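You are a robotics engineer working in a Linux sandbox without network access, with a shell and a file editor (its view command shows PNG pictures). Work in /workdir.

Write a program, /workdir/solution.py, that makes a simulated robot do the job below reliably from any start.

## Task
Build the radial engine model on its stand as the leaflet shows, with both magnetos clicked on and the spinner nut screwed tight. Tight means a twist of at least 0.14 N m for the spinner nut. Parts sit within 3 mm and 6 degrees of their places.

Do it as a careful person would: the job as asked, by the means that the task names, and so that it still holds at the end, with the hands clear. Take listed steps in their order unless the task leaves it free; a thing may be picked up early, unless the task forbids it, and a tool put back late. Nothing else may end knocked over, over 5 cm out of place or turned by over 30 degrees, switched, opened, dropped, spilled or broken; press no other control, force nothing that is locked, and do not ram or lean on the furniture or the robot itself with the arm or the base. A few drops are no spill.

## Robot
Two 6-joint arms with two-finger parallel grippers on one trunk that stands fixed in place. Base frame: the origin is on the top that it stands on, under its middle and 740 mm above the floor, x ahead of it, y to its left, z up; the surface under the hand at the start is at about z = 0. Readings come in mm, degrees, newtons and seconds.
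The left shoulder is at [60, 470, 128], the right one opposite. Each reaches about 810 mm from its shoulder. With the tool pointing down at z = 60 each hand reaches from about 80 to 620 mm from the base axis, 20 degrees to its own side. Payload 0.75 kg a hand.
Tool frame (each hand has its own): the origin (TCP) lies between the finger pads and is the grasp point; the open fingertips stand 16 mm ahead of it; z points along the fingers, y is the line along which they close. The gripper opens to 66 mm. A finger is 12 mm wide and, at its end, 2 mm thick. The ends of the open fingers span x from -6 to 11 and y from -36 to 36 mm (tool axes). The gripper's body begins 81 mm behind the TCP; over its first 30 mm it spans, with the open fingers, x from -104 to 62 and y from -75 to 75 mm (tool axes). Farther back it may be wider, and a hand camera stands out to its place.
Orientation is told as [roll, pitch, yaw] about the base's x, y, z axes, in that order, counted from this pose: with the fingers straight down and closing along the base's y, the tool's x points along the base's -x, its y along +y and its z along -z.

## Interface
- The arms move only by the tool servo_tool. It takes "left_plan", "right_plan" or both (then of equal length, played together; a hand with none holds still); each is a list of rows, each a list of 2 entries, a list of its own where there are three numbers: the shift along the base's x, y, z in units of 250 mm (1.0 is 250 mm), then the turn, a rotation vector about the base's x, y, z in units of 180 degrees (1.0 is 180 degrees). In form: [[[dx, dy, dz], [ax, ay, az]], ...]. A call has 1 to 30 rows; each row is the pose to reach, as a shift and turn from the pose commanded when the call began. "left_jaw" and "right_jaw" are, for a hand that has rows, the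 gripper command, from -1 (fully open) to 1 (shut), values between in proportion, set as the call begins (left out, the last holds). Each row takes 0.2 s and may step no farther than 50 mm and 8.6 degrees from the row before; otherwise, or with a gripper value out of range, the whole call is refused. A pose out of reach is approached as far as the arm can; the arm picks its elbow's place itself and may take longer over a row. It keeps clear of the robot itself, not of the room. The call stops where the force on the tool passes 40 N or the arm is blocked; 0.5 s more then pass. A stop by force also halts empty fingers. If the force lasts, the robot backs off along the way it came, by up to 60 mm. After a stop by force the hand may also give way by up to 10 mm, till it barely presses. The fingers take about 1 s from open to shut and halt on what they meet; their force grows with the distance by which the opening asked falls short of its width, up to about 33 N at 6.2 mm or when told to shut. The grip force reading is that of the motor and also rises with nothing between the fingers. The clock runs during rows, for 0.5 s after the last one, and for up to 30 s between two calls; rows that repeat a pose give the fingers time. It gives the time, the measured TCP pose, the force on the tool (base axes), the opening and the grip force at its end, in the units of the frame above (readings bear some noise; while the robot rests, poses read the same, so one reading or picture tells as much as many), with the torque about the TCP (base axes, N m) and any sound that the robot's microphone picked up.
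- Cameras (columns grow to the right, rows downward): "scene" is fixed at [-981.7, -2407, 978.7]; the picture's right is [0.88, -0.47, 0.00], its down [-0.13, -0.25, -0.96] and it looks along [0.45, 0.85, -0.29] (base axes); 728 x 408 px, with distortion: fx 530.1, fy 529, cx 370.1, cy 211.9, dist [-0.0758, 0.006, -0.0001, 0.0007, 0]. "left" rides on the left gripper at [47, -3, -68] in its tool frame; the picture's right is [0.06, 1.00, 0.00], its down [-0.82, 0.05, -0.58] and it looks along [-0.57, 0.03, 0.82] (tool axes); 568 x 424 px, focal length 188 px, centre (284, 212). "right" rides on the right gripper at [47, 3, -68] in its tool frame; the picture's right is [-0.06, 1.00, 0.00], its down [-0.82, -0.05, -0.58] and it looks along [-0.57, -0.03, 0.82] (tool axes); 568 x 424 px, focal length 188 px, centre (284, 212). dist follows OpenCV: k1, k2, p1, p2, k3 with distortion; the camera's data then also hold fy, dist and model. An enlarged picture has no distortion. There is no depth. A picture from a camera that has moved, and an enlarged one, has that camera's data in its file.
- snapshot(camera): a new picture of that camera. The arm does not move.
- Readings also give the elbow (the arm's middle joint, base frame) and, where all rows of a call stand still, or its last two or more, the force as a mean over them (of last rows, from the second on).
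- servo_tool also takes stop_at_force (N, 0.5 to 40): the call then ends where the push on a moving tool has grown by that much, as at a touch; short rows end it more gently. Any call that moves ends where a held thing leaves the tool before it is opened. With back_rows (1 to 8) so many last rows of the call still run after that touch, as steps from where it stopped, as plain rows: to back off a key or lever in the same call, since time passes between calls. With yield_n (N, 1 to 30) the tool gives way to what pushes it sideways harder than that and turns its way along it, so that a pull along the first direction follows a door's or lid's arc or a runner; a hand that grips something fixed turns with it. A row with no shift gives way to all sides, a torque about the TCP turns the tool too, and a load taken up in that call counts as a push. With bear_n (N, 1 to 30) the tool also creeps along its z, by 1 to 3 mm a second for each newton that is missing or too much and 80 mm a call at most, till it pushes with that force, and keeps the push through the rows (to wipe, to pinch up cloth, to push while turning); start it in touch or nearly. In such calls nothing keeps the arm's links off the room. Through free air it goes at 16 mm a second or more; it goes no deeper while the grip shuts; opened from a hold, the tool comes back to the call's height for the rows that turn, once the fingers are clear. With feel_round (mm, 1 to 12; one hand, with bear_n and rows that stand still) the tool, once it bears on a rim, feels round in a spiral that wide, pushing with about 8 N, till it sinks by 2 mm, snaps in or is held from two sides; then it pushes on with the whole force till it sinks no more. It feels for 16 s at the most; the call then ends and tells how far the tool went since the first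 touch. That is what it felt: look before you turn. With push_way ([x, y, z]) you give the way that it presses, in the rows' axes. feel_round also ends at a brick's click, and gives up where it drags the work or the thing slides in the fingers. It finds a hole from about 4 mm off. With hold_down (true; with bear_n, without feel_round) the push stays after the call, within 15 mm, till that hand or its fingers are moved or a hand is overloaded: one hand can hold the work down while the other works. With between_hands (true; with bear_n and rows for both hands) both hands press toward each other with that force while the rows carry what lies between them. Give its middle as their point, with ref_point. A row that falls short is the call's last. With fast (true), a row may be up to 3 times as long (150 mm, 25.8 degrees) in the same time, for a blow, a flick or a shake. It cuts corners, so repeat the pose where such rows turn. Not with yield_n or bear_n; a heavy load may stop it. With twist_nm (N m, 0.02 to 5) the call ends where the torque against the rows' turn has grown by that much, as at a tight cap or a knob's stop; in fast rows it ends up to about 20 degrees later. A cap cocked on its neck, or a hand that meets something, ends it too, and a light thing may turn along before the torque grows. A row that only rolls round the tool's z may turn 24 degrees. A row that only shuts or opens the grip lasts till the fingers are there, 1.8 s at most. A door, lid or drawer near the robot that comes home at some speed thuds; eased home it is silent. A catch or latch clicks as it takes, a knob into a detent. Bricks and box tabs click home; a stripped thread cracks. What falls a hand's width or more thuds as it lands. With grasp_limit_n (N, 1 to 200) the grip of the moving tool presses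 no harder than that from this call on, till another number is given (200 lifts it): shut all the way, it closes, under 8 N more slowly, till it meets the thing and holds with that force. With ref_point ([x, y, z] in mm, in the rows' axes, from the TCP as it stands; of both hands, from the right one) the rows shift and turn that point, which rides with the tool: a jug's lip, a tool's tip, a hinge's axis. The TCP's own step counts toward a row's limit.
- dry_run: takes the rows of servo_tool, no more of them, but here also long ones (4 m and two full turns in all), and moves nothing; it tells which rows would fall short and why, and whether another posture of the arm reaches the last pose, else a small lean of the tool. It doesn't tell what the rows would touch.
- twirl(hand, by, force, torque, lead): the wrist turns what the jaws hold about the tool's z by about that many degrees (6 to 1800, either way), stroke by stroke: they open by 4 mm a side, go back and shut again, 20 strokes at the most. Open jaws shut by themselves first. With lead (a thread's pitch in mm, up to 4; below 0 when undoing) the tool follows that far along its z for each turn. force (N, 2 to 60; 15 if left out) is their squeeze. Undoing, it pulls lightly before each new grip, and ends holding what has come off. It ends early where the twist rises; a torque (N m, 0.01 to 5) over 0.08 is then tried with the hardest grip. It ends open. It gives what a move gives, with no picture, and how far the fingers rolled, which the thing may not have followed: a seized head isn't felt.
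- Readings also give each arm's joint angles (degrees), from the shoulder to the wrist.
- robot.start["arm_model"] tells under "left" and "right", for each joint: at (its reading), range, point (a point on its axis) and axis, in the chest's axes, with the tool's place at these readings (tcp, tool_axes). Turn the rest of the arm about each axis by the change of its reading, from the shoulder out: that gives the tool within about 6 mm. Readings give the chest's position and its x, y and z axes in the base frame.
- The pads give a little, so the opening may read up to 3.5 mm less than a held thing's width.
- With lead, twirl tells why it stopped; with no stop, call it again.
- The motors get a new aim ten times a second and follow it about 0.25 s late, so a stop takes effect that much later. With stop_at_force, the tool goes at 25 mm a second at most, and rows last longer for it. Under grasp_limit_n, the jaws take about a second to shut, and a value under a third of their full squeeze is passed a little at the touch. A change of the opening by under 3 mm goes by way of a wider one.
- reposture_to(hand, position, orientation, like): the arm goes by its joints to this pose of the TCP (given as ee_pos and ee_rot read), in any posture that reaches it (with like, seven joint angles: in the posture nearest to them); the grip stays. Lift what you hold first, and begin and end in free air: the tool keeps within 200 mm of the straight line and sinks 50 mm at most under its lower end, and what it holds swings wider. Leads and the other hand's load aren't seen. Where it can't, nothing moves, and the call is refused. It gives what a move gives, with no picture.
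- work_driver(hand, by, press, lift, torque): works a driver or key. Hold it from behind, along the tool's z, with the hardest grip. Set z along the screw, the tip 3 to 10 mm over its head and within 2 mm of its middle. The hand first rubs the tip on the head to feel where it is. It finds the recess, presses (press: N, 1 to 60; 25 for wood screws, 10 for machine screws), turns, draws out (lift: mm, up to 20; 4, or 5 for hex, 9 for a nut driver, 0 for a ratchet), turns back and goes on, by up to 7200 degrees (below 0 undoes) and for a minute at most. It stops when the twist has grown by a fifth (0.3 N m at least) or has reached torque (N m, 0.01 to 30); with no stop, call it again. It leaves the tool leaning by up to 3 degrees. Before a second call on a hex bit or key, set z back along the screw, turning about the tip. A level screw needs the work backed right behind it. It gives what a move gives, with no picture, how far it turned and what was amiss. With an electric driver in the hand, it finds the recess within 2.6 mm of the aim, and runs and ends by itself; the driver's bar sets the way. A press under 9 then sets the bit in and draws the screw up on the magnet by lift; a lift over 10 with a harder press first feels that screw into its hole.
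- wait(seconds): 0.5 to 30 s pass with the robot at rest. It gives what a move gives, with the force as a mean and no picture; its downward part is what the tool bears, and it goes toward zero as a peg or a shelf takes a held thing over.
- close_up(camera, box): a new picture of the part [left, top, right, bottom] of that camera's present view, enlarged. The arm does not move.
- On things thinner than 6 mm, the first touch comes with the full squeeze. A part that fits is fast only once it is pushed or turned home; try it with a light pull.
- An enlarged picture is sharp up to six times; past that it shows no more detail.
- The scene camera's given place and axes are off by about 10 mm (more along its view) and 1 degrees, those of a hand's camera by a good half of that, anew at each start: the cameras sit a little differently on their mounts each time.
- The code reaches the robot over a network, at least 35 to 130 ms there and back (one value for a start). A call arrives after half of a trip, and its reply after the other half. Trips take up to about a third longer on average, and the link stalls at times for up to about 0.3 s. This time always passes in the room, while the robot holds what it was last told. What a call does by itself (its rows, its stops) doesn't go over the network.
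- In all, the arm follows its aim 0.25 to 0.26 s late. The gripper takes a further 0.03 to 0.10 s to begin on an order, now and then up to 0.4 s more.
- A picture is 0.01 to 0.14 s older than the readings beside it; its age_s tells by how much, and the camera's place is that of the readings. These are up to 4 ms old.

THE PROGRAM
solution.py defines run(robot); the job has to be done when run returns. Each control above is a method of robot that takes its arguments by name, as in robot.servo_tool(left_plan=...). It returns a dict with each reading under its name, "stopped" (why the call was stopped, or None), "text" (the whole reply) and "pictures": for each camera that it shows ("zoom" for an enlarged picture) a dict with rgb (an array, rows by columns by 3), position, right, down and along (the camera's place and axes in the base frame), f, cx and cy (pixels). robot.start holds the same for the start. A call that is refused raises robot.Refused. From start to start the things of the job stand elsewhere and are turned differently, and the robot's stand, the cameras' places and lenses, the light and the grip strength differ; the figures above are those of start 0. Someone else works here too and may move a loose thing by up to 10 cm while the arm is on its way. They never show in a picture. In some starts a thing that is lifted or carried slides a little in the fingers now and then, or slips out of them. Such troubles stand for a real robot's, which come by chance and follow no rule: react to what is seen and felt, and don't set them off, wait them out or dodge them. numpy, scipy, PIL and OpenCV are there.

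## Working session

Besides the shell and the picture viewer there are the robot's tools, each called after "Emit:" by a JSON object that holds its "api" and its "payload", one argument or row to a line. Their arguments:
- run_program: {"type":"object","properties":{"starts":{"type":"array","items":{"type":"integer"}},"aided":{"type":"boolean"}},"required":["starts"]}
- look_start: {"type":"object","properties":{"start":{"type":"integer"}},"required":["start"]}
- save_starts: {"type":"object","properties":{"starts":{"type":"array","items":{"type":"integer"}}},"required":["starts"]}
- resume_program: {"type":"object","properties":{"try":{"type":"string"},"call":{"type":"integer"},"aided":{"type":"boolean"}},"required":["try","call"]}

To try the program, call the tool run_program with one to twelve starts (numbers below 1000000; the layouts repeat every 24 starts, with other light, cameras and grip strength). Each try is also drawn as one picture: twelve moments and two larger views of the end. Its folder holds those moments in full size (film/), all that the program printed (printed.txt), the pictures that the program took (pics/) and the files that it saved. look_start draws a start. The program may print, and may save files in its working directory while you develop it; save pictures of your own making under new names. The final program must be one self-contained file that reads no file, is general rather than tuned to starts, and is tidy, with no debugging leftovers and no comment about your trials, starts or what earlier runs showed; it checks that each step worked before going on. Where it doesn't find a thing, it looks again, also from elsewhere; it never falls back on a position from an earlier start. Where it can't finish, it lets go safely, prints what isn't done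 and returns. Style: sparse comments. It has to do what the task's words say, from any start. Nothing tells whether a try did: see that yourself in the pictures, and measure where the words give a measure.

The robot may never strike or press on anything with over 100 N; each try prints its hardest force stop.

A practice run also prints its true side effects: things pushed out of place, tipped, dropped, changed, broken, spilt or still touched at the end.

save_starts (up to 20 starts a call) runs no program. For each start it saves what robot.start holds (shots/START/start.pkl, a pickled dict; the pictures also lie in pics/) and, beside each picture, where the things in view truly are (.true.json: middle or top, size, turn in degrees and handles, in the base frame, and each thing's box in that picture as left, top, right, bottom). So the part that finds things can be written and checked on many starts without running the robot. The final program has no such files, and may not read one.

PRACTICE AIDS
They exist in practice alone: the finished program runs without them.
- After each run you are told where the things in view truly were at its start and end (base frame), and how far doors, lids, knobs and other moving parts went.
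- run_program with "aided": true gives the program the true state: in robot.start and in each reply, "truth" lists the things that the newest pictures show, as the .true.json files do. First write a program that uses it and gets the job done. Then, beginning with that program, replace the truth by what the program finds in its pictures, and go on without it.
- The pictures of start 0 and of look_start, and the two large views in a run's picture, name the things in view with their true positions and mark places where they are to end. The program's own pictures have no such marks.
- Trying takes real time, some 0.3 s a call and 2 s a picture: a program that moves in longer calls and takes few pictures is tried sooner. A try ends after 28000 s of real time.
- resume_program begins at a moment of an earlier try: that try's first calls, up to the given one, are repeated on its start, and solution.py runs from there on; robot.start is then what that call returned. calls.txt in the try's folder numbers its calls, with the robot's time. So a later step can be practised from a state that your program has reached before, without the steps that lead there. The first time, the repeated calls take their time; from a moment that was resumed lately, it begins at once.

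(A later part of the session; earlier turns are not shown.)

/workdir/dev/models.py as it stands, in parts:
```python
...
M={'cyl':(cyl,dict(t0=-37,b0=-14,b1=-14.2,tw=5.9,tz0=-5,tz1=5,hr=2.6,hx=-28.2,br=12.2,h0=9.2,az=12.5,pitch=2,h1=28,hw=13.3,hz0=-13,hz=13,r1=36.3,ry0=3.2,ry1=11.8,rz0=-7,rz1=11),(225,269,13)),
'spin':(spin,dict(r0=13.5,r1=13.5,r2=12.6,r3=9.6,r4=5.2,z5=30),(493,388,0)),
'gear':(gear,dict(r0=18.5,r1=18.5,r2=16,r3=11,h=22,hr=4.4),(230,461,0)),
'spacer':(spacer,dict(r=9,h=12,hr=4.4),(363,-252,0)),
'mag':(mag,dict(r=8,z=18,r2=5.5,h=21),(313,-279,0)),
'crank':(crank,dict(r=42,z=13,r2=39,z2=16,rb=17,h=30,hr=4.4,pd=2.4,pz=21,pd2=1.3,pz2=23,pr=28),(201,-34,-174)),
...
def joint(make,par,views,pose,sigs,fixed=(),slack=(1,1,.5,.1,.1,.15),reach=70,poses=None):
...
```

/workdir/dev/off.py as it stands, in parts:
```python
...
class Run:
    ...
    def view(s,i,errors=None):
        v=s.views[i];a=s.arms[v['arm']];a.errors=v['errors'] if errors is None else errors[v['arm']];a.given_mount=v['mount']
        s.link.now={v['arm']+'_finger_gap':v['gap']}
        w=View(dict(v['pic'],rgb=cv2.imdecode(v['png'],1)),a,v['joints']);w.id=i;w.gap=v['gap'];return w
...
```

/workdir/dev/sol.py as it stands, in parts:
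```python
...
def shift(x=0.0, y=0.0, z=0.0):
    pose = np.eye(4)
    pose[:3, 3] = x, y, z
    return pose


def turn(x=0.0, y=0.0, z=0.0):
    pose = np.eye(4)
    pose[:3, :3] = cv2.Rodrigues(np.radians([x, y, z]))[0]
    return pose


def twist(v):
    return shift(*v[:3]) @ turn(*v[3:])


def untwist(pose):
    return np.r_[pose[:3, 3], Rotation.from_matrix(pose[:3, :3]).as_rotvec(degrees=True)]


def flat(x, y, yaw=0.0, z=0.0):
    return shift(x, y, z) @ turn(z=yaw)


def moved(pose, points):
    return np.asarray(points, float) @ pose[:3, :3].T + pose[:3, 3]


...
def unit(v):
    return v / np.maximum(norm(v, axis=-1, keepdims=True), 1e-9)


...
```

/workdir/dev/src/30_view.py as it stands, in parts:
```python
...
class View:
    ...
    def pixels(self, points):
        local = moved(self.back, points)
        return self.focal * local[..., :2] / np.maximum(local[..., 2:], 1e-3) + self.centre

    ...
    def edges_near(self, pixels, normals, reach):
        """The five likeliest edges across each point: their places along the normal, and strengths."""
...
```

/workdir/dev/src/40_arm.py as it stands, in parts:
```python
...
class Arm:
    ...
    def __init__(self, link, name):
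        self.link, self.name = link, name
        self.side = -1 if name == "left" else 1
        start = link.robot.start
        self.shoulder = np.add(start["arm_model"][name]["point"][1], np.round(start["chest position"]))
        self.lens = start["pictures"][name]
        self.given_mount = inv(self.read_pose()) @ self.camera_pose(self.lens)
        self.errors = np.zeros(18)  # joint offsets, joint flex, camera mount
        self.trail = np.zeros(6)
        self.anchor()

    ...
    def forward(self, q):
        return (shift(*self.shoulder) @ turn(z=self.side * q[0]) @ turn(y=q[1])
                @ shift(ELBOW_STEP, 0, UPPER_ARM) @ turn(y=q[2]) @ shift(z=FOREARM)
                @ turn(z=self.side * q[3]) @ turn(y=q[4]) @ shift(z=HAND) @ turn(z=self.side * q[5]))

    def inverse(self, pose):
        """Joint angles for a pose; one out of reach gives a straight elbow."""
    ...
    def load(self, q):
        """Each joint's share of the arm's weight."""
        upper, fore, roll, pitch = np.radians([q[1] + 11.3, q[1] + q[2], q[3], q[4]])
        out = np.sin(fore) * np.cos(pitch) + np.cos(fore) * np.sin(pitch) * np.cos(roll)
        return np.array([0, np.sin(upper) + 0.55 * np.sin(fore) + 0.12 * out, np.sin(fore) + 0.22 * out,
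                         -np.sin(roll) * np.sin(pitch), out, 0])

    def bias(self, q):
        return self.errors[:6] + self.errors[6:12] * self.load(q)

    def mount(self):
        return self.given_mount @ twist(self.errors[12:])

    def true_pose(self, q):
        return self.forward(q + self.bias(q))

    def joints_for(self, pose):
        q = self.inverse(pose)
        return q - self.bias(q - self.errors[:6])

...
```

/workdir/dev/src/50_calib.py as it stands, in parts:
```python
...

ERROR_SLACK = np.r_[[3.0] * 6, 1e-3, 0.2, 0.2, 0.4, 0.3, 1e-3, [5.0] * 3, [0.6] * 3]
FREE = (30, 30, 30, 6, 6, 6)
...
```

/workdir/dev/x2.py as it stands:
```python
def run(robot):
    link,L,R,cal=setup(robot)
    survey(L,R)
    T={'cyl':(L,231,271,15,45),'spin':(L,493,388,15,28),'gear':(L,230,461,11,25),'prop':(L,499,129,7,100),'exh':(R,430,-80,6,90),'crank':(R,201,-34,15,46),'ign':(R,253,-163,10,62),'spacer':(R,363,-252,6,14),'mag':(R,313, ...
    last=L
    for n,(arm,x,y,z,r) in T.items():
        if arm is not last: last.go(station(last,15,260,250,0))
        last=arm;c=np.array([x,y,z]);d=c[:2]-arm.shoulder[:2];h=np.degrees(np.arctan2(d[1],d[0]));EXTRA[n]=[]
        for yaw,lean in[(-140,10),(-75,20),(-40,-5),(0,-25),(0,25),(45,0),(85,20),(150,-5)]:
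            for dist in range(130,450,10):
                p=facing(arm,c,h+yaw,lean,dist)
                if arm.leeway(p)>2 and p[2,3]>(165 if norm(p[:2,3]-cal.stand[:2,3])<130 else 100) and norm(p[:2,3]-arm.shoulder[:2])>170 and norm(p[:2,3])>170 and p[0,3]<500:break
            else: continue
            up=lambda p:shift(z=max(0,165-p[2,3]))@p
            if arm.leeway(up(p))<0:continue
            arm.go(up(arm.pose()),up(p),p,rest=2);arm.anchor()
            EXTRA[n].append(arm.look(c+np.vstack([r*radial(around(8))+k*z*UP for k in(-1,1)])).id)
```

```bash
cd /workdir/dev; python3 - <<'E'
s=open('src/40_arm.py').read()
s=s.replace("np.zeros(18)  # joint offsets, joint flex, camera mount","np.zeros(24)  # joint offsets, joint flex, camera mount, foot")
s=s.replace("twist(self.errors[12:])","twist(self.errors[12:18])")
s=s.replace("""    def true_pose(self, q):
        return self.forward(q + self.bias(q))
""","""    def foot(self):
        return shift(*self.shoulder) @ twist(self.errors[18:]) @ shift(*-self.shoulder)

    def true_pose(self, q):
        return self.foot() @ self.forward(q + self.bias(q))
""").replace("""        q = self.inverse(pose)
        return q - self""","""        q = self.inverse(inv(self.foot()) @ pose)
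        return q - self""")
open('src/40_arm.py','w').write(s)
s=open('src/50_calib.py').read()
s=s.replace("np.r_[[3.0] * 6, 1e-3, 0.2, 0.2, 0.4, 0.3, 1e-3, [5.0] * 3, [0.6] * 3]","np.array([1.5, 1, 1, 3, 3, 3, 1e-3, 0.15, 0.15, 0.3, 0.3, 1e-3,\n                        4, 4, 4, 0.7, 0.7, 0.7, 4, 4, 4, 0.5, 0.5, 1e-3])")
open('src/50_calib.py','w').write(s)
s=open('off.py').read()
s=s.replace(";a.given_mount=v['mount']",";a.errors=np.r_[a.errors,np.zeros(24-len(a.errors))];a.given_mount=v['mount']")
open('off.py','w').write(s)
E
./build.sh x1.py x2.py; python3 a11.py | tail -6; cat > a13.py <<'E'
from models import *
r=Run('008');par,err=pickle.load(open('o11.pkl','rb'))
for n,(make,par,p) in M.items():
    V=[r.view(i,err) for i in r.extra[n]]
    par,sh,pose,P,q=joint(make,par,V,flat(*p),(5,4,3,3,3,2,2,2,1.5,1.5,1.5,1.2,1.2),fixed=('t0',) if n=='cyl' else ('L',))
    print(n,{k:round(float(v),2) for k,v in par.items()},untwist(pose)[[0,1,5]],np.array([p[2,3] for p in P]),np.std([p[:2,3] for p in P],0))
V=[r.view(i,err) for i in r.extra['fing']]
C0=np.array([(10.2, 0.1, 14.7), (1.0, 0.1, 13.6), (-21.8, 5.3, -53.0), (15.4, 32.4, -31.4)])
for W in V[:3],V[3:]:
    def pts(C,gap):
        o=[]
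        for sg in(-1,1):
            c=C[:12].reshape(4,3).copy();c[:,1]=sg*(c[:,1]+gap/2)+C[12]
            o+=[np.linspace(c[a],c[b],n+2)[1:-1] for a,b,n in((0,1,8),(1,2,25),(0,3,25))]
        return [moved(turn(z=C[13])@turn(x=C[14]),x) for x in o]
    C=np.r_[C0.ravel(),0,0,0]
    for sig in 6,4,2,1,1:
        D=[]
        for v in W:
            U=[v.pixels(moved(v.tool,p)) for p in pts(C,v.gap)];n=np.vstack([np.tile(unit(u[-1]-u[0])[::-1]*[1,-1],(len(u),1)) for u in U]);u=np.vstack(U)
            c,st=v.edges_near(u,n,3*sig);w=st*np.exp(-.5*((c-(u*n).sum(1,keepdims=True))/sig)**2)*((u>3)&(u<v.size-4)).all(1)[:,None];D.append((n,(w*c).sum(1)/(w.sum(1)+1e-9),w.sum(1)>.3))
        s=least_squares(lambda C:np.concatenate([((v.pixels(moved(v.tool,np.vstack(pts(C,v.gap))))*n).sum(1)-t)[w] for v,(n,t,w) in zip(W,D)]+[(C[:12]-C0.ravel())/20]),C,loss='soft_l1',f_scale=.3);C=s.x
    print(C,s.fun.std(),[v.gap for v in W])
E
python3 a13.py
```

```text
{'rb': 90.06, 'z0': 0.0, 'zb1': 18.17, 'rb2': 87.23, 'zb2': 21.63, 'rp': 71.35, 'zp1': 25.17, 'rp2': 69.21, 'zp2': 27.6, 'rd': 41.9, 'zd0': 35.97, 'zd1': 40.42, 'wi': 18.95, 'wo': 40.58, 'ww': 7.94, 'wti': 22.9, 'wto': 41.32, 'wtw': 6.63, 'zw': 50.86, 'rh': 17.44, 'zh': 50.95, 'pr': 31.07, 'pd': 2.35, 'kr': 11.53, 'kd': 2.02, 'rs': 3.84, 'rs2': 2.99, 'zs2': 137.65}
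[324.51 129.38   0.     0.     0.   -89.88]
[-0.94  0.39  0.16  2.96  1.37  1.36 -0.    0.07  0.09 -0.13 -0.09 -0.    0.94  1.33  1.52 -0.79  0.25  0.05  0.08  1.57 -1.44 -0.42 -0.54  0.  ]
[-0.68 -0.05  0.04  2.11  1.6  -0.13 -0.    0.    0.01  0.04 -0.15 -0.    4.18 -2.12 -1.18 -0.86 -0.   -0.14 -0.08 -1.56 -2.    0.14  0.03 -0.  ]
[2.6 1.6 2.1 1.8 2.  1.9 1.4 1.1 0.5 1.  0.8 1.9 1.6 2.1 1.5 0.8 1.4 1.1 1.8 2.2 2.4 1.6 1.3 0.7 1.3 1.6 1.9 0.9 1.6 1.8 2.3 1.2]
[-0.01  0.01  0.01  0.    0.   -0.  ] [0.13 0.12 0.13 0.06 0.05 0.04]
cyl {'t0': -37.0, 'b0': -14.64, 'b1': -13.27, 'tw': 6.1, 'tz0': -6.05, 'tz1': 4.52, 'hr': 2.84, 'hx': -27.71, 'br': 12.82, 'h0': 9.78, 'az': 11.02, 'pitch': 0.34, 'h1': 28.26, 'hw': 13.81, 'hz0': -12.91, 'hz': 12.52, 'r1': 36.48, 'ry0': 3.3, 'ry1': 12.38, 'rz0': -5.45, 'rz1': 12.77} [224.98 269.62  12.98] [ 0.56 -0.26 -0.91 -0.16  0.77  0.68 -0.34] [0.48 0.38]
spin {'r0': 13.39, 'r1': 13.58, 'r2': 12.64, 'r3': 9.68, 'r4': 5.19, 'z5': 28.15} [483.97 383.99  -0.  ] [-0.37 -0.01  0.12 -0.36 -0.2  -0.31] [0.4  0.62]
gear {'r0': 18.47, 'r1': 18.54, 'r2': 17.03, 'r3': 11.42, 'h': 21.7, 'hr': 4.24} [224.1  460.41  -0.  ] [-0.2  -0.63 -0.24 -0.03] [0.39 0.99]
spacer {'r': 8.95, 'h': 11.89, 'hr': 4.26} [ 356.65 -252.94   -0.  ] [-0.03 -0.28 -0.12  0.02 -0.89 -0.13 -0.2  -0.04] [0.57 0.71]
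mag {'r': 7.98, 'z': 16.52, 'r2': 5.51, 'h': 20.77} [ 304.96 -279.29   -0.  ] [-0.1  -0.15  0.02  0.05 -0.47 -0.22  0.09] [0.41 0.5 ]
crank {'r': 41.88, 'z': 12.33, 'r2': 38.91, 'z2': 15.91, 'rb': 16.94, 'h': 29.81, 'hr': 4.24, 'pd': 2.47, 'pz': 21.0, 'pd2': 1.03, 'pz2': 22.19, 'pr': 28.95} [ 195.62  -34.69 -173.79] [-0.09 -0.56 -0.03 -0.07 -0.07] [0.29 0.75]
exh {'R': 77.86, 'r': 5.79} [423.75 -80.72  -0.  ] [-0.27 -0.06 -0.26  0.12] [0.36 0.46]
ign {'R': 46.72, 'r': 3.44, 'w': 6.44, 'y0': 44.56, 'y1': 57.24, 'h': 19.09} [ 247.4  -164.09  -86.77] [-0.09 -0.11 -0.2   0.02 -0.87 -0.16  0.1  -0.14] [0.44 0.79]
prop {'r': 13.88, 'h': 13.92, 'hr': 3.98, 'L': 95.0, 'w0': 7.45, 'w1': 9.76, 'w2': 11.61, 'w3': 9.53, 'w4': 2.95, 't0': 1.03, 't1': 3.91, 't2': 3.28, 't3': 1.85, 't4': 0.64} [492.72 128.66 -87.78] [-0.09  0.1  -0.08] [0.39 0.36]
[  9.33  -0.04  15.15  -0.91  -0.    15.29 -19.24   3.39 -51.18  19.54  28.58 -42.07  -0.11  -0.08  -0.08] 0.4134376727581341 [65.9, 40.0, 16.0]
[  8.48   0.84  17.57   0.48  -0.49  13.66 -29.2    8.34 -49.3   19.08  23.35 -34.21  -0.34  -0.46  -0.04] 0.4938066690912252 [66.0, 39.7, 16.0]
```

```bash
cd /workdir; ls; ls dev dev/src; cat dev/build.sh; cat dev/hook.py
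```

```text
__pycache__
dev
pics
runs
shots
solution.py
start0
dev:
a1.py
a10.py
a11.py
a12.py
a13.py
a2.py
a3.py
a4.py
a5.py
a6.py
a7.py
a7b.py
a8.py
a9.py
base0.py
build.sh
hook.py
lay.png
lay.py
m.png
m2.png
models.py
mont.py
o11.pkl
o12.pkl
o6.pkl
off.py
plot.py
shape0.py
sol.py
src
x1.py
x2.py

dev/src:
10_geom.py
20_shape.py
25_parts.py
30_view.py
40_arm.py
50_calib.py
#!/bin/bash
# build.sh [exp.py] : dev build with logging ; build.sh final : clean build
cd /workdir/dev
if [ "$1" = final ]; then cat src/*.py | grep -v '#dbg$' > ../solution.py
else cat src/*.py $@ hook.py > ../solution.py; cp ../solution.py sol.py; fi
python3 -m py_compile ../solution.py


# ---- dev only
import pickle as _pk, time as _tm, traceback as _tb
LOG=[];VIEWS=[];NOTES=[];EXTRA={}
np.set_printoptions(precision=2,suppress=True,linewidth=200,legacy='1.25')
_t0=_tm.time()
def note(*a):
    t=next((r['time'] for n,k,r in LOG[::-1] if 'time' in r),0)
    s='[c%d v%d t%.0f] '%(len(LOG)-1,len(VIEWS)-1,t)+' '.join('%.2f'%x if isinstance(x,(float,np.floating)) else str(x) for x in a)
    NOTES.append(s)
    if LOG: open('notes.txt','a').write(s+'\n')
    else: print(s)
class _Rec:
    def __init__(s,robot):
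        s._r=robot;s.start=robot.start;s.Refused=robot.Refused;LOG.append(('start',{},s._strip(robot.start)))
    def _strip(s,r):
        o=dict(r);o['pictures']={k:{a:b for a,b in v.items() if a!='rgb'} for k,v in r.get('pictures',{}).items()};return o
    def __getattr__(s,n):
        def f(**k):
            try: r=getattr(s._r,n)(**k)
            except s.Refused as e:
                LOG.append((n,k,{'text':'refused '+str(e)}));note('REFUSED',n,e);raise
            LOG.append((n,k,s._strip(r)))
            odd=[l for l in r['text'].split('\n') if not l.startswith(('left_','right_','time','chest','left joints','right joints'))]
            if n not in('snapshot','close_up') and (odd or r['stopped']): note('  >',n,r['stopped'],' | '.join(odd))
            return r
        return f
_vi=View.__init__
def _vinit(s,picture,arm,joints):
    _vi(s,picture,arm,joints)
    if LOG:
        s.id=len(VIEWS);VIEWS.append(dict(arm=arm.name,joints=joints,gap=arm.gap,errors=arm.errors.copy(),mount=arm.given_mount,call=len(LOG)-1,png=cv2.imencode('.png',picture['rgb'],[cv2.IMWRITE_PNG_COMPRESSION,1])[1],pic={k:v for k,v in picture.items() if k!='rgb'}))
View.__init__=_vinit
_run=run
def run(robot):
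    try: _run(_Rec(robot))
    except Exception: note(_tb.format_exc());print(_tb.format_exc()[-600:])
    finally:
        note('real s',_tm.time()-_t0,'cpu',_tm.process_time());_pk.dump((LOG,VIEWS,EXTRA),open('log.pkl','wb'))
```

```bash
cd /workdir/dev; cat src/10_geom.py src/20_shape.py src/25_parts.py src/30_view.py
```

```text
"""Builds the radial engine model on its stand, in the leaflet's order.

Lengths are in mm and angles in degrees; a pose is a 4 x 4 matrix in the base frame.
"""
import itertools

import cv2
import numpy as np
from numpy.linalg import inv, norm
from scipy.optimize import least_squares
from scipy.spatial import ConvexHull
from scipy.spatial.transform import Rotation

EYE = np.eye(4)
UP = np.array([0.0, 0.0, 1.0])


class Trouble(Exception):
    """A step did not work out."""


# ---------------------------------------------------------------- geometry

def shift(x=0.0, y=0.0, z=0.0):
    pose = np.eye(4)
    pose[:3, 3] = x, y, z
    return pose


def turn(x=0.0, y=0.0, z=0.0):
    pose = np.eye(4)
    pose[:3, :3] = cv2.Rodrigues(np.radians([x, y, z]))[0]
    return pose


def twist(v):
    return shift(*v[:3]) @ turn(*v[3:])


def untwist(pose):
    return np.r_[pose[:3, 3], Rotation.from_matrix(pose[:3, :3]).as_rotvec(degrees=True)]


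def flat(x, y, yaw=0.0, z=0.0):
    return shift(x, y, z) @ turn(z=yaw)


def moved(pose, points):
    return np.asarray(points, float) @ pose[:3, :3].T + pose[:3, 3]


def yaw_of(pose):
    return np.degrees(np.arctan2(pose[1, 0], pose[0, 0]))


def tilt_of(pose):
    return np.degrees(np.arccos(np.clip(pose[2, 2], -1, 1)))


def wrap(angle, period=360.0):
    return (angle + period / 2) % period - period / 2


def unit(v):
    return v / np.maximum(norm(v, axis=-1, keepdims=True), 1e-9)


def radial(degrees):
    a = np.radians(degrees)
    return np.stack([np.cos(a), np.sin(a), 0 * a], -1)


def around(n):
    return (np.arange(n) + 0.5) * 360 / n


def pointing(yaw, lean=0.0):
    """Tool orientation: fingers down, camera looking along yaw, tips leaning that way."""
    return turn(z=yaw) @ turn(y=180 - lean)


# ---------------------------------------------------------------- shapes

class Shape:
    """The visible edges of a rigid thing, and convex solids that fill it."""

    def __init__(self):
        self.points, self.tangents = np.zeros((0, 3)), np.zeros((0, 3))
        self.flanks, self.tubes, self.solids = [], [], []
        self.corners = np.zeros((0, 3))

    def curve(self, points, tangents, at=EYE):
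        self.points = np.vstack([self.points, moved(at, points)])
        self.tangents = np.vstack([self.tangents, tangents @ at[:3, :3].T])

    def circle(self, r, z, n, at=EYE):
        self.curve(r * radial(around(n)) + z * UP, radial(around(n) + 90), at)

    def line(self, a, b, n, at=EYE):
        self.curve(np.linspace(a, b, n + 2)[1:-1], np.tile(unit(np.subtract(b, a)), (n, 1)), at)

    def solid(self, corners, at=EYE):
        corners = moved(at, corners)
        middle = (corners.min(0) + corners.max(0)) / 2
        planes = np.unique(ConvexHull(corners).equations.round(5), axis=0)
        self.solids.append((planes, middle, norm(corners - middle, axis=1).max(), corners))
        self.corners = np.vstack([self.corners, corners])

    def box(self, xs, ys, zs, at=EYE):
        self.solid(list(itertools.product(xs, ys, zs)), at)

    def lathe(self, profile, rims=(), flanks=(), at=EYE):
        """A turned body; rims and flanks give the number of edge samples along its profile."""
        for (r, z), n in zip(profile, rims):
            if n:
                self.circle(r, z, n, at)
        for a, b, n in zip(profile, profile[1:], flanks):
            if n:
                self.flanks.append((a, b, (np.arange(n)[:, None] + 0.5) / n, at, inv(at)))
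        self.solid(np.vstack([r * radial(around(24)) + z * UP for r, z in profile]), at)

    def torus(self, radius, r, n):
        self.tubes.append((radius * radial(around(n)) + r * UP, radial(around(n) + 90), r))
        section = np.array([(radius + r * c, 0, r + r * s) for c, s, _ in radial(around(8))])
        for angle in around(18):
            self.solid(np.vstack([section, moved(turn(z=20), section)]), turn(z=angle))

    def outline(self, eye):
        """Edge points and their tangents as seen from eye, hidden ones included."""
        points, tangents = [self.points], [self.tangents]
        for (r0, z0), (r1, z1), steps, at, back in self.flanks:
            x, y, z = moved(back, eye)
            cosine = (r0 + (r1 - r0) * (z - z0) / (z1 - z0)) / (np.hypot(x, y) + 1e-9)
            for sign in (-1, 1):
                angle = np.arctan2(y, x) + sign * np.arccos(np.clip(cosine, -1, 1))
                out = radial(np.degrees(angle)) * (abs(cosine) < 1)
                a, b = moved(at, [r0 * out + z0 * UP, r1 * out + z1 * UP])
                points.append(a + steps * (b - a))
                tangents.append(np.tile(unit(b - a), (len(steps), 1)))
        for core, along, r in self.tubes:
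            sight = eye - core
            sight -= along * (sight * along).sum(1, keepdims=True)
            sine = np.minimum(r / norm(sight, axis=1, keepdims=True), 1)
            side = np.sqrt(1 - sine ** 2) * np.cross(unit(sight), along)
            for sign in (-1, 1):
                points.append(core + r * (sine * unit(sight) + sign * side))
                tangents.append(along)
        return np.vstack(points), np.vstack(tangents)

    def hides(self, points, eye, margin=-0.15):
        hidden = np.zeros(len(points), bool)
        rays = unit(points - eye)
        for planes, middle, size, _ in self.solids:
            to = middle - eye
            near = ~hidden & (to @ to - (rays @ to) ** 2 < (size + 2) ** 2)
            if near.any():
                a = points[near] @ planes[:, :3].T + planes[:, 3] - margin
                b = planes[:, :3] @ eye + planes[:, 3] - margin
                cut = a / (a - b + 1e-12)
                crossed = np.where(a > 0, cut, 0).max(1) < np.where(b > 0, cut, 1).min(1)
                hidden[near] = crossed & ~((a > 0) & (b > 0)).any(1)
        return hidden

    def distance(self, points, most):
        """Roughly how near the points come, capped at most; negative inside."""
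        for planes, middle, size, _ in self.solids:
            near = points[((points - middle) ** 2).sum(1) < (size + max(most, 0)) ** 2]
            if len(near):
                most = min(most, (near @ planes[:, :3].T + planes[:, 3]).max(1).min())
        return most


def finger_shape(gap):
    shape = Shape()
    for sign in (-1, 1):
        corners = np.array([(10.2, 0.1, 14.7), (1.0, 0.1, 13.6), (-21.8, 5.3, -53.0), (15.4, 32.4, -31.4),
                            (-25, 5, -82), (23, 7, -40), (23, 7, -82), (18, 70, -40), (18, 70, -82), (-22, 70, -82)])
        corners[:, 1] = sign * (corners[:, 1] + gap / 2)
        for a, b, n in ((0, 1, 8), (1, 2, 25), (0, 3, 25)):
            shape.line(corners[a], corners[b], n)
        shape.solid(corners)
    return shape


def stand_shape():
    shape = Shape()
    shape.lathe([(90, 0), (90, 18.2), (87.2, 21.6)], (70, 70, 70), (2,))
    shape.lathe([(71.3, 21.6), (71.3, 25.5), (69.2, 27.5)], (60, 0, 60))
    shape.lathe([(42, 35.9), (42, 40.4)], (45, 45), (1,))
    shape.lathe([(17.5, 40.4), (17.5, 51)], (0, 30))
    shape.lathe([(3.85, 51), (3.85, 136.5), (3, 137.7)], (0, 0, 10), (20,))
    for sign in (-1, 1):
        shape.lathe([(2, 51), (2, 55)], (6,), (2,), shift(11.5 * sign))
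    top = [(22.8, 0, 50.9), (41.35, 6.66, 50.9), (41.35, -6.66, 50.9)]
    foot = np.array([(19, 0, 40.4), (40.6, 7.9, 40.4), (40.6, -7.9, 40.4)])
    for k in range(9):
        shape.lathe([(2.33, 40.4), (2.33, 47)], (), (2,), turn(z=90 + 40 * k) @ shift(31))
        wedge = turn(z=110 + 40 * k)
        for i in range(3):
            shape.line(top[i], top[i - 1], 4, wedge)
            shape.line(foot[i], foot[i] + 7 * UP, 2, wedge)
        shape.solid(np.vstack([top, foot, foot + 7 * UP]), wedge)
    return shape


STAND = stand_shape()


# ---------------------------------------------------------------- seeing

class View:
    """A hand camera's picture with its pose and the fingers that stand in it."""

    def __init__(self, picture, arm, joints):
        self.rgb = np.asarray(picture["rgb"], np.float32)
        self.tones = cv2.GaussianBlur(self.rgb, (0, 0), 0.8)
        self.size = np.array(self.rgb.shape[1::-1])
        self.focal = picture["f"]
        self.centre = np.array([picture["cx"], picture["cy"]]) - 0.5
        self.arm, self.joints = arm, joints
        self.fingers = finger_shape(arm.gap)
        self.place()

    def place(self):
        self.tool = self.arm.true_pose(self.joints)
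        self.pose = self.tool @ self.arm.mount()
        self.back = inv(self.pose)
        self.eye = self.pose[:3, 3]

    def pixels(self, points):
        local = moved(self.back, points)
        return self.focal * local[..., :2] / np.maximum(local[..., 2:], 1e-3) + self.centre

    def rays(self, pixels):
        across = (np.asarray(pixels, float) - self.centre) / self.focal
        return np.concatenate([across, np.ones_like(across[..., :1])], -1) @ self.pose[:3, :3].T

    def shows(self, points, others=(), border=3):
        pixels = self.pixels(points)
        seen = ((pixels > border) & (pixels < self.size - 1 - border)).all(1)
        for shape, pose in [(self.fingers, self.tool), *others]:
            back = inv(pose)
            seen[seen] = ~shape.hides(moved(back, points[seen]), moved(back, self.eye), 0.4)
        return seen

    def outline(self, shape, pose, others=()):
        """The visible edge points of a thing, their pixels and their normals in the picture."""
        eye = moved(inv(pose), self.eye)
        points, tangents = shape.outline(eye)
        if others is None:
            pixels = self.pixels(moved(pose, points))
            seen = ((pixels > 3) & (pixels < self.size - 4)).all(1)
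        else:
            seen = self.shows(moved(pose, points), others)
            seen[seen] = ~shape.hides(points[seen], eye)
        self.seen = seen  #dbg
        points, tangents = points[seen], tangents[seen]
        pixels = self.pixels(moved(pose, points))
        along = unit(self.pixels(moved(pose, points + 0.05 * tangents)) - pixels)
        return points, pixels, along[:, ::-1] * [1, -1]

    def edges_near(self, pixels, normals, reach):
        """The five likeliest edges across each point: their places along the normal, and strengths."""
        steps = np.arange(-int(reach) - 3, int(reach) + 4)
        across = pixels[:, None] + steps[:, None] * normals[:, None]
        along = (normals[:, ::-1] * [-1, 1])[:, None]
        profile = sum(sample(self.tones, across + k * along) for k in range(-2, 3)) / 5
        slope = norm(profile[:, 2:] - profile[:, :-2], axis=2) / 2
        a, b, c = slope[:, :-2], slope[:, 1:-1], slope[:, 2:]
        peaks = np.where((b >= a) & (b > c), 8 * b / np.sqrt(profile[:, 2:-2].mean(2) + 4), 0)
        places = steps[2:-2] + np.clip(0.5 * (a - c) / np.minimum(a - 2 * b + c, -1e-6), -0.5, 0.5)
        best = np.argsort(-peaks * np.exp(-0.5 * (places / reach) ** 2), 1)[:, :5]
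        peaks, places = np.take_along_axis(peaks, best, 1), np.take_along_axis(places, best, 1)
        strengths = peaks ** 2 / (peaks ** 2 + 16) * np.sqrt(peaks / 10)
        return places + (pixels * normals).sum(1, keepdims=True), strengths

    def slopes(self, blur):
        """Products of the picture's gradients (xx, xy, yy), summed over the colours."""
        tones = np.sqrt(cv2.GaussianBlur(self.tones, (0, 0), blur) + 4) * np.float32(2 * np.hypot(blur, 1.2))
        gx, gy = cv2.Sobel(tones, -1, 1, 0), cv2.Sobel(tones, -1, 0, 1)
        return np.dstack([(gx * gx).sum(2), (gx * gy).sum(2), (gy * gy).sum(2)])


def sample(image, pixels):
    pixels = np.ascontiguousarray(np.clip(pixels, -9, 9999), np.float32)
    return np.concatenate([cv2.remap(image, pixels[k:k + 30000], None, cv2.INTER_LINEAR,
                                     borderMode=cv2.BORDER_REPLICATE) for k in range(0, len(pixels), 30000)])


def edge_match(slopes, pixels, normals):
    """How well edges in the picture run along each row of outline pixels, from -1 to 1."""
    xx, xy, yy = np.moveaxis(sample(slopes, pixels), -1, 0)
    nx, ny = normals.astype(np.float32).T
    agreement = ((xx - yy) * (nx * nx - ny * ny) + 4 * xy * nx * ny) / (xx + yy + 1e-3)
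    agreement = np.maximum(agreement, 0) ** 3 - 0.2
    return (1.25 * agreement * (xx + yy) / (xx + yy + 25)).mean(-1)


class Fit:
    """Draws a thing's outline onto the edges in the views.

    slack is how far the pose may plausibly be off, as shifts and turns in the axes of about.
    widths are the distances in pixels over which an edge attracts, from coarse to fine.
    """

    def __init__(self, views, shape, pose, slack, widths, others=(), about=None, expected=None):
        expected = pose if expected is None else expected
        about = shift(*expected[:3, 3]) if about is None else about
        prior = np.diag(1 / np.square(np.array(slack, float)))
        back = inv(about)
        for width in widths:
            found = []
            for view in views:
                points, pixels, normals = view.outline(shape, pose, others)
                if len(points):
                    found.append((view, points, normals, *view.edges_near(pixels, normals, 2.5 * width + 1)))
            for _ in range(5):
                stiffness, pull, weights = np.zeros((6, 6)), np.zeros(6), [np.zeros(1)]
                for view, points, normals, places, strengths in found:
                    world = moved(pose, points)
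                    gaps = places - (view.pixels(world) * normals).sum(1, keepdims=True)
                    votes = strengths * np.exp(-0.5 * (gaps / width) ** 2)
                    total = votes.sum(1)
                    local = moved(view.back, world)
                    depth = -(normals * local[:, :2]).sum(1) / local[:, 2]
                    rate = view.focal / local[:, 2:] * np.c_[normals, depth] @ (view.back @ about)[:3, :3]
                    rates = np.c_[rate, np.radians(np.cross(moved(back, world), rate))]
                    weights.append(total / (total + 0.3))
                    weighted = rates.T * weights[-1] / width ** 2
                    stiffness += weighted @ rates
                    pull += weighted @ ((votes * gaps).sum(1) / (total + 1e-9))
                pull += prior @ untwist(back @ expected @ inv(pose) @ about)
                pose = about @ twist(np.linalg.solve(stiffness + prior, pull)) @ back @ pose
        weights = np.concatenate(weights)
        self.pose, self.stiffness = pose, stiffness
        self.count = len(weights) - 1
        self.quality = weights.sum() / max(self.count, 12)


def slide(view, shape, pose, reach, others=(), scales=(1.0,), blur=2.5):
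    """Slides an outline over the picture by up to reach pixels; gives the best match and its pose."""
    points, pixels, normals = view.outline(shape, pose, others)
    if len(points) < 8:
        return -1.0, pose
    every = len(points) // 200 + 1
    middle = moved(pose, points).mean(0)
    anchor = view.pixels(middle)
    steps = np.mgrid[-reach:reach + 1:blur, -reach:reach + 1:blur].reshape(2, -1).T
    slopes = view.slopes(blur)
    scores = np.array([edge_match(slopes, anchor + scale * (pixels[::every] - anchor) + steps[:, None],
                                  normals[::every]) for scale in scales])
    i, k = np.unravel_index(scores.argmax(), scores.shape)
    there = view.eye + view.rays(anchor + steps[k]) * moved(view.back, middle)[2] / scales[i]
    return scores[i, k], shift(*(there - middle)) @ pose
```

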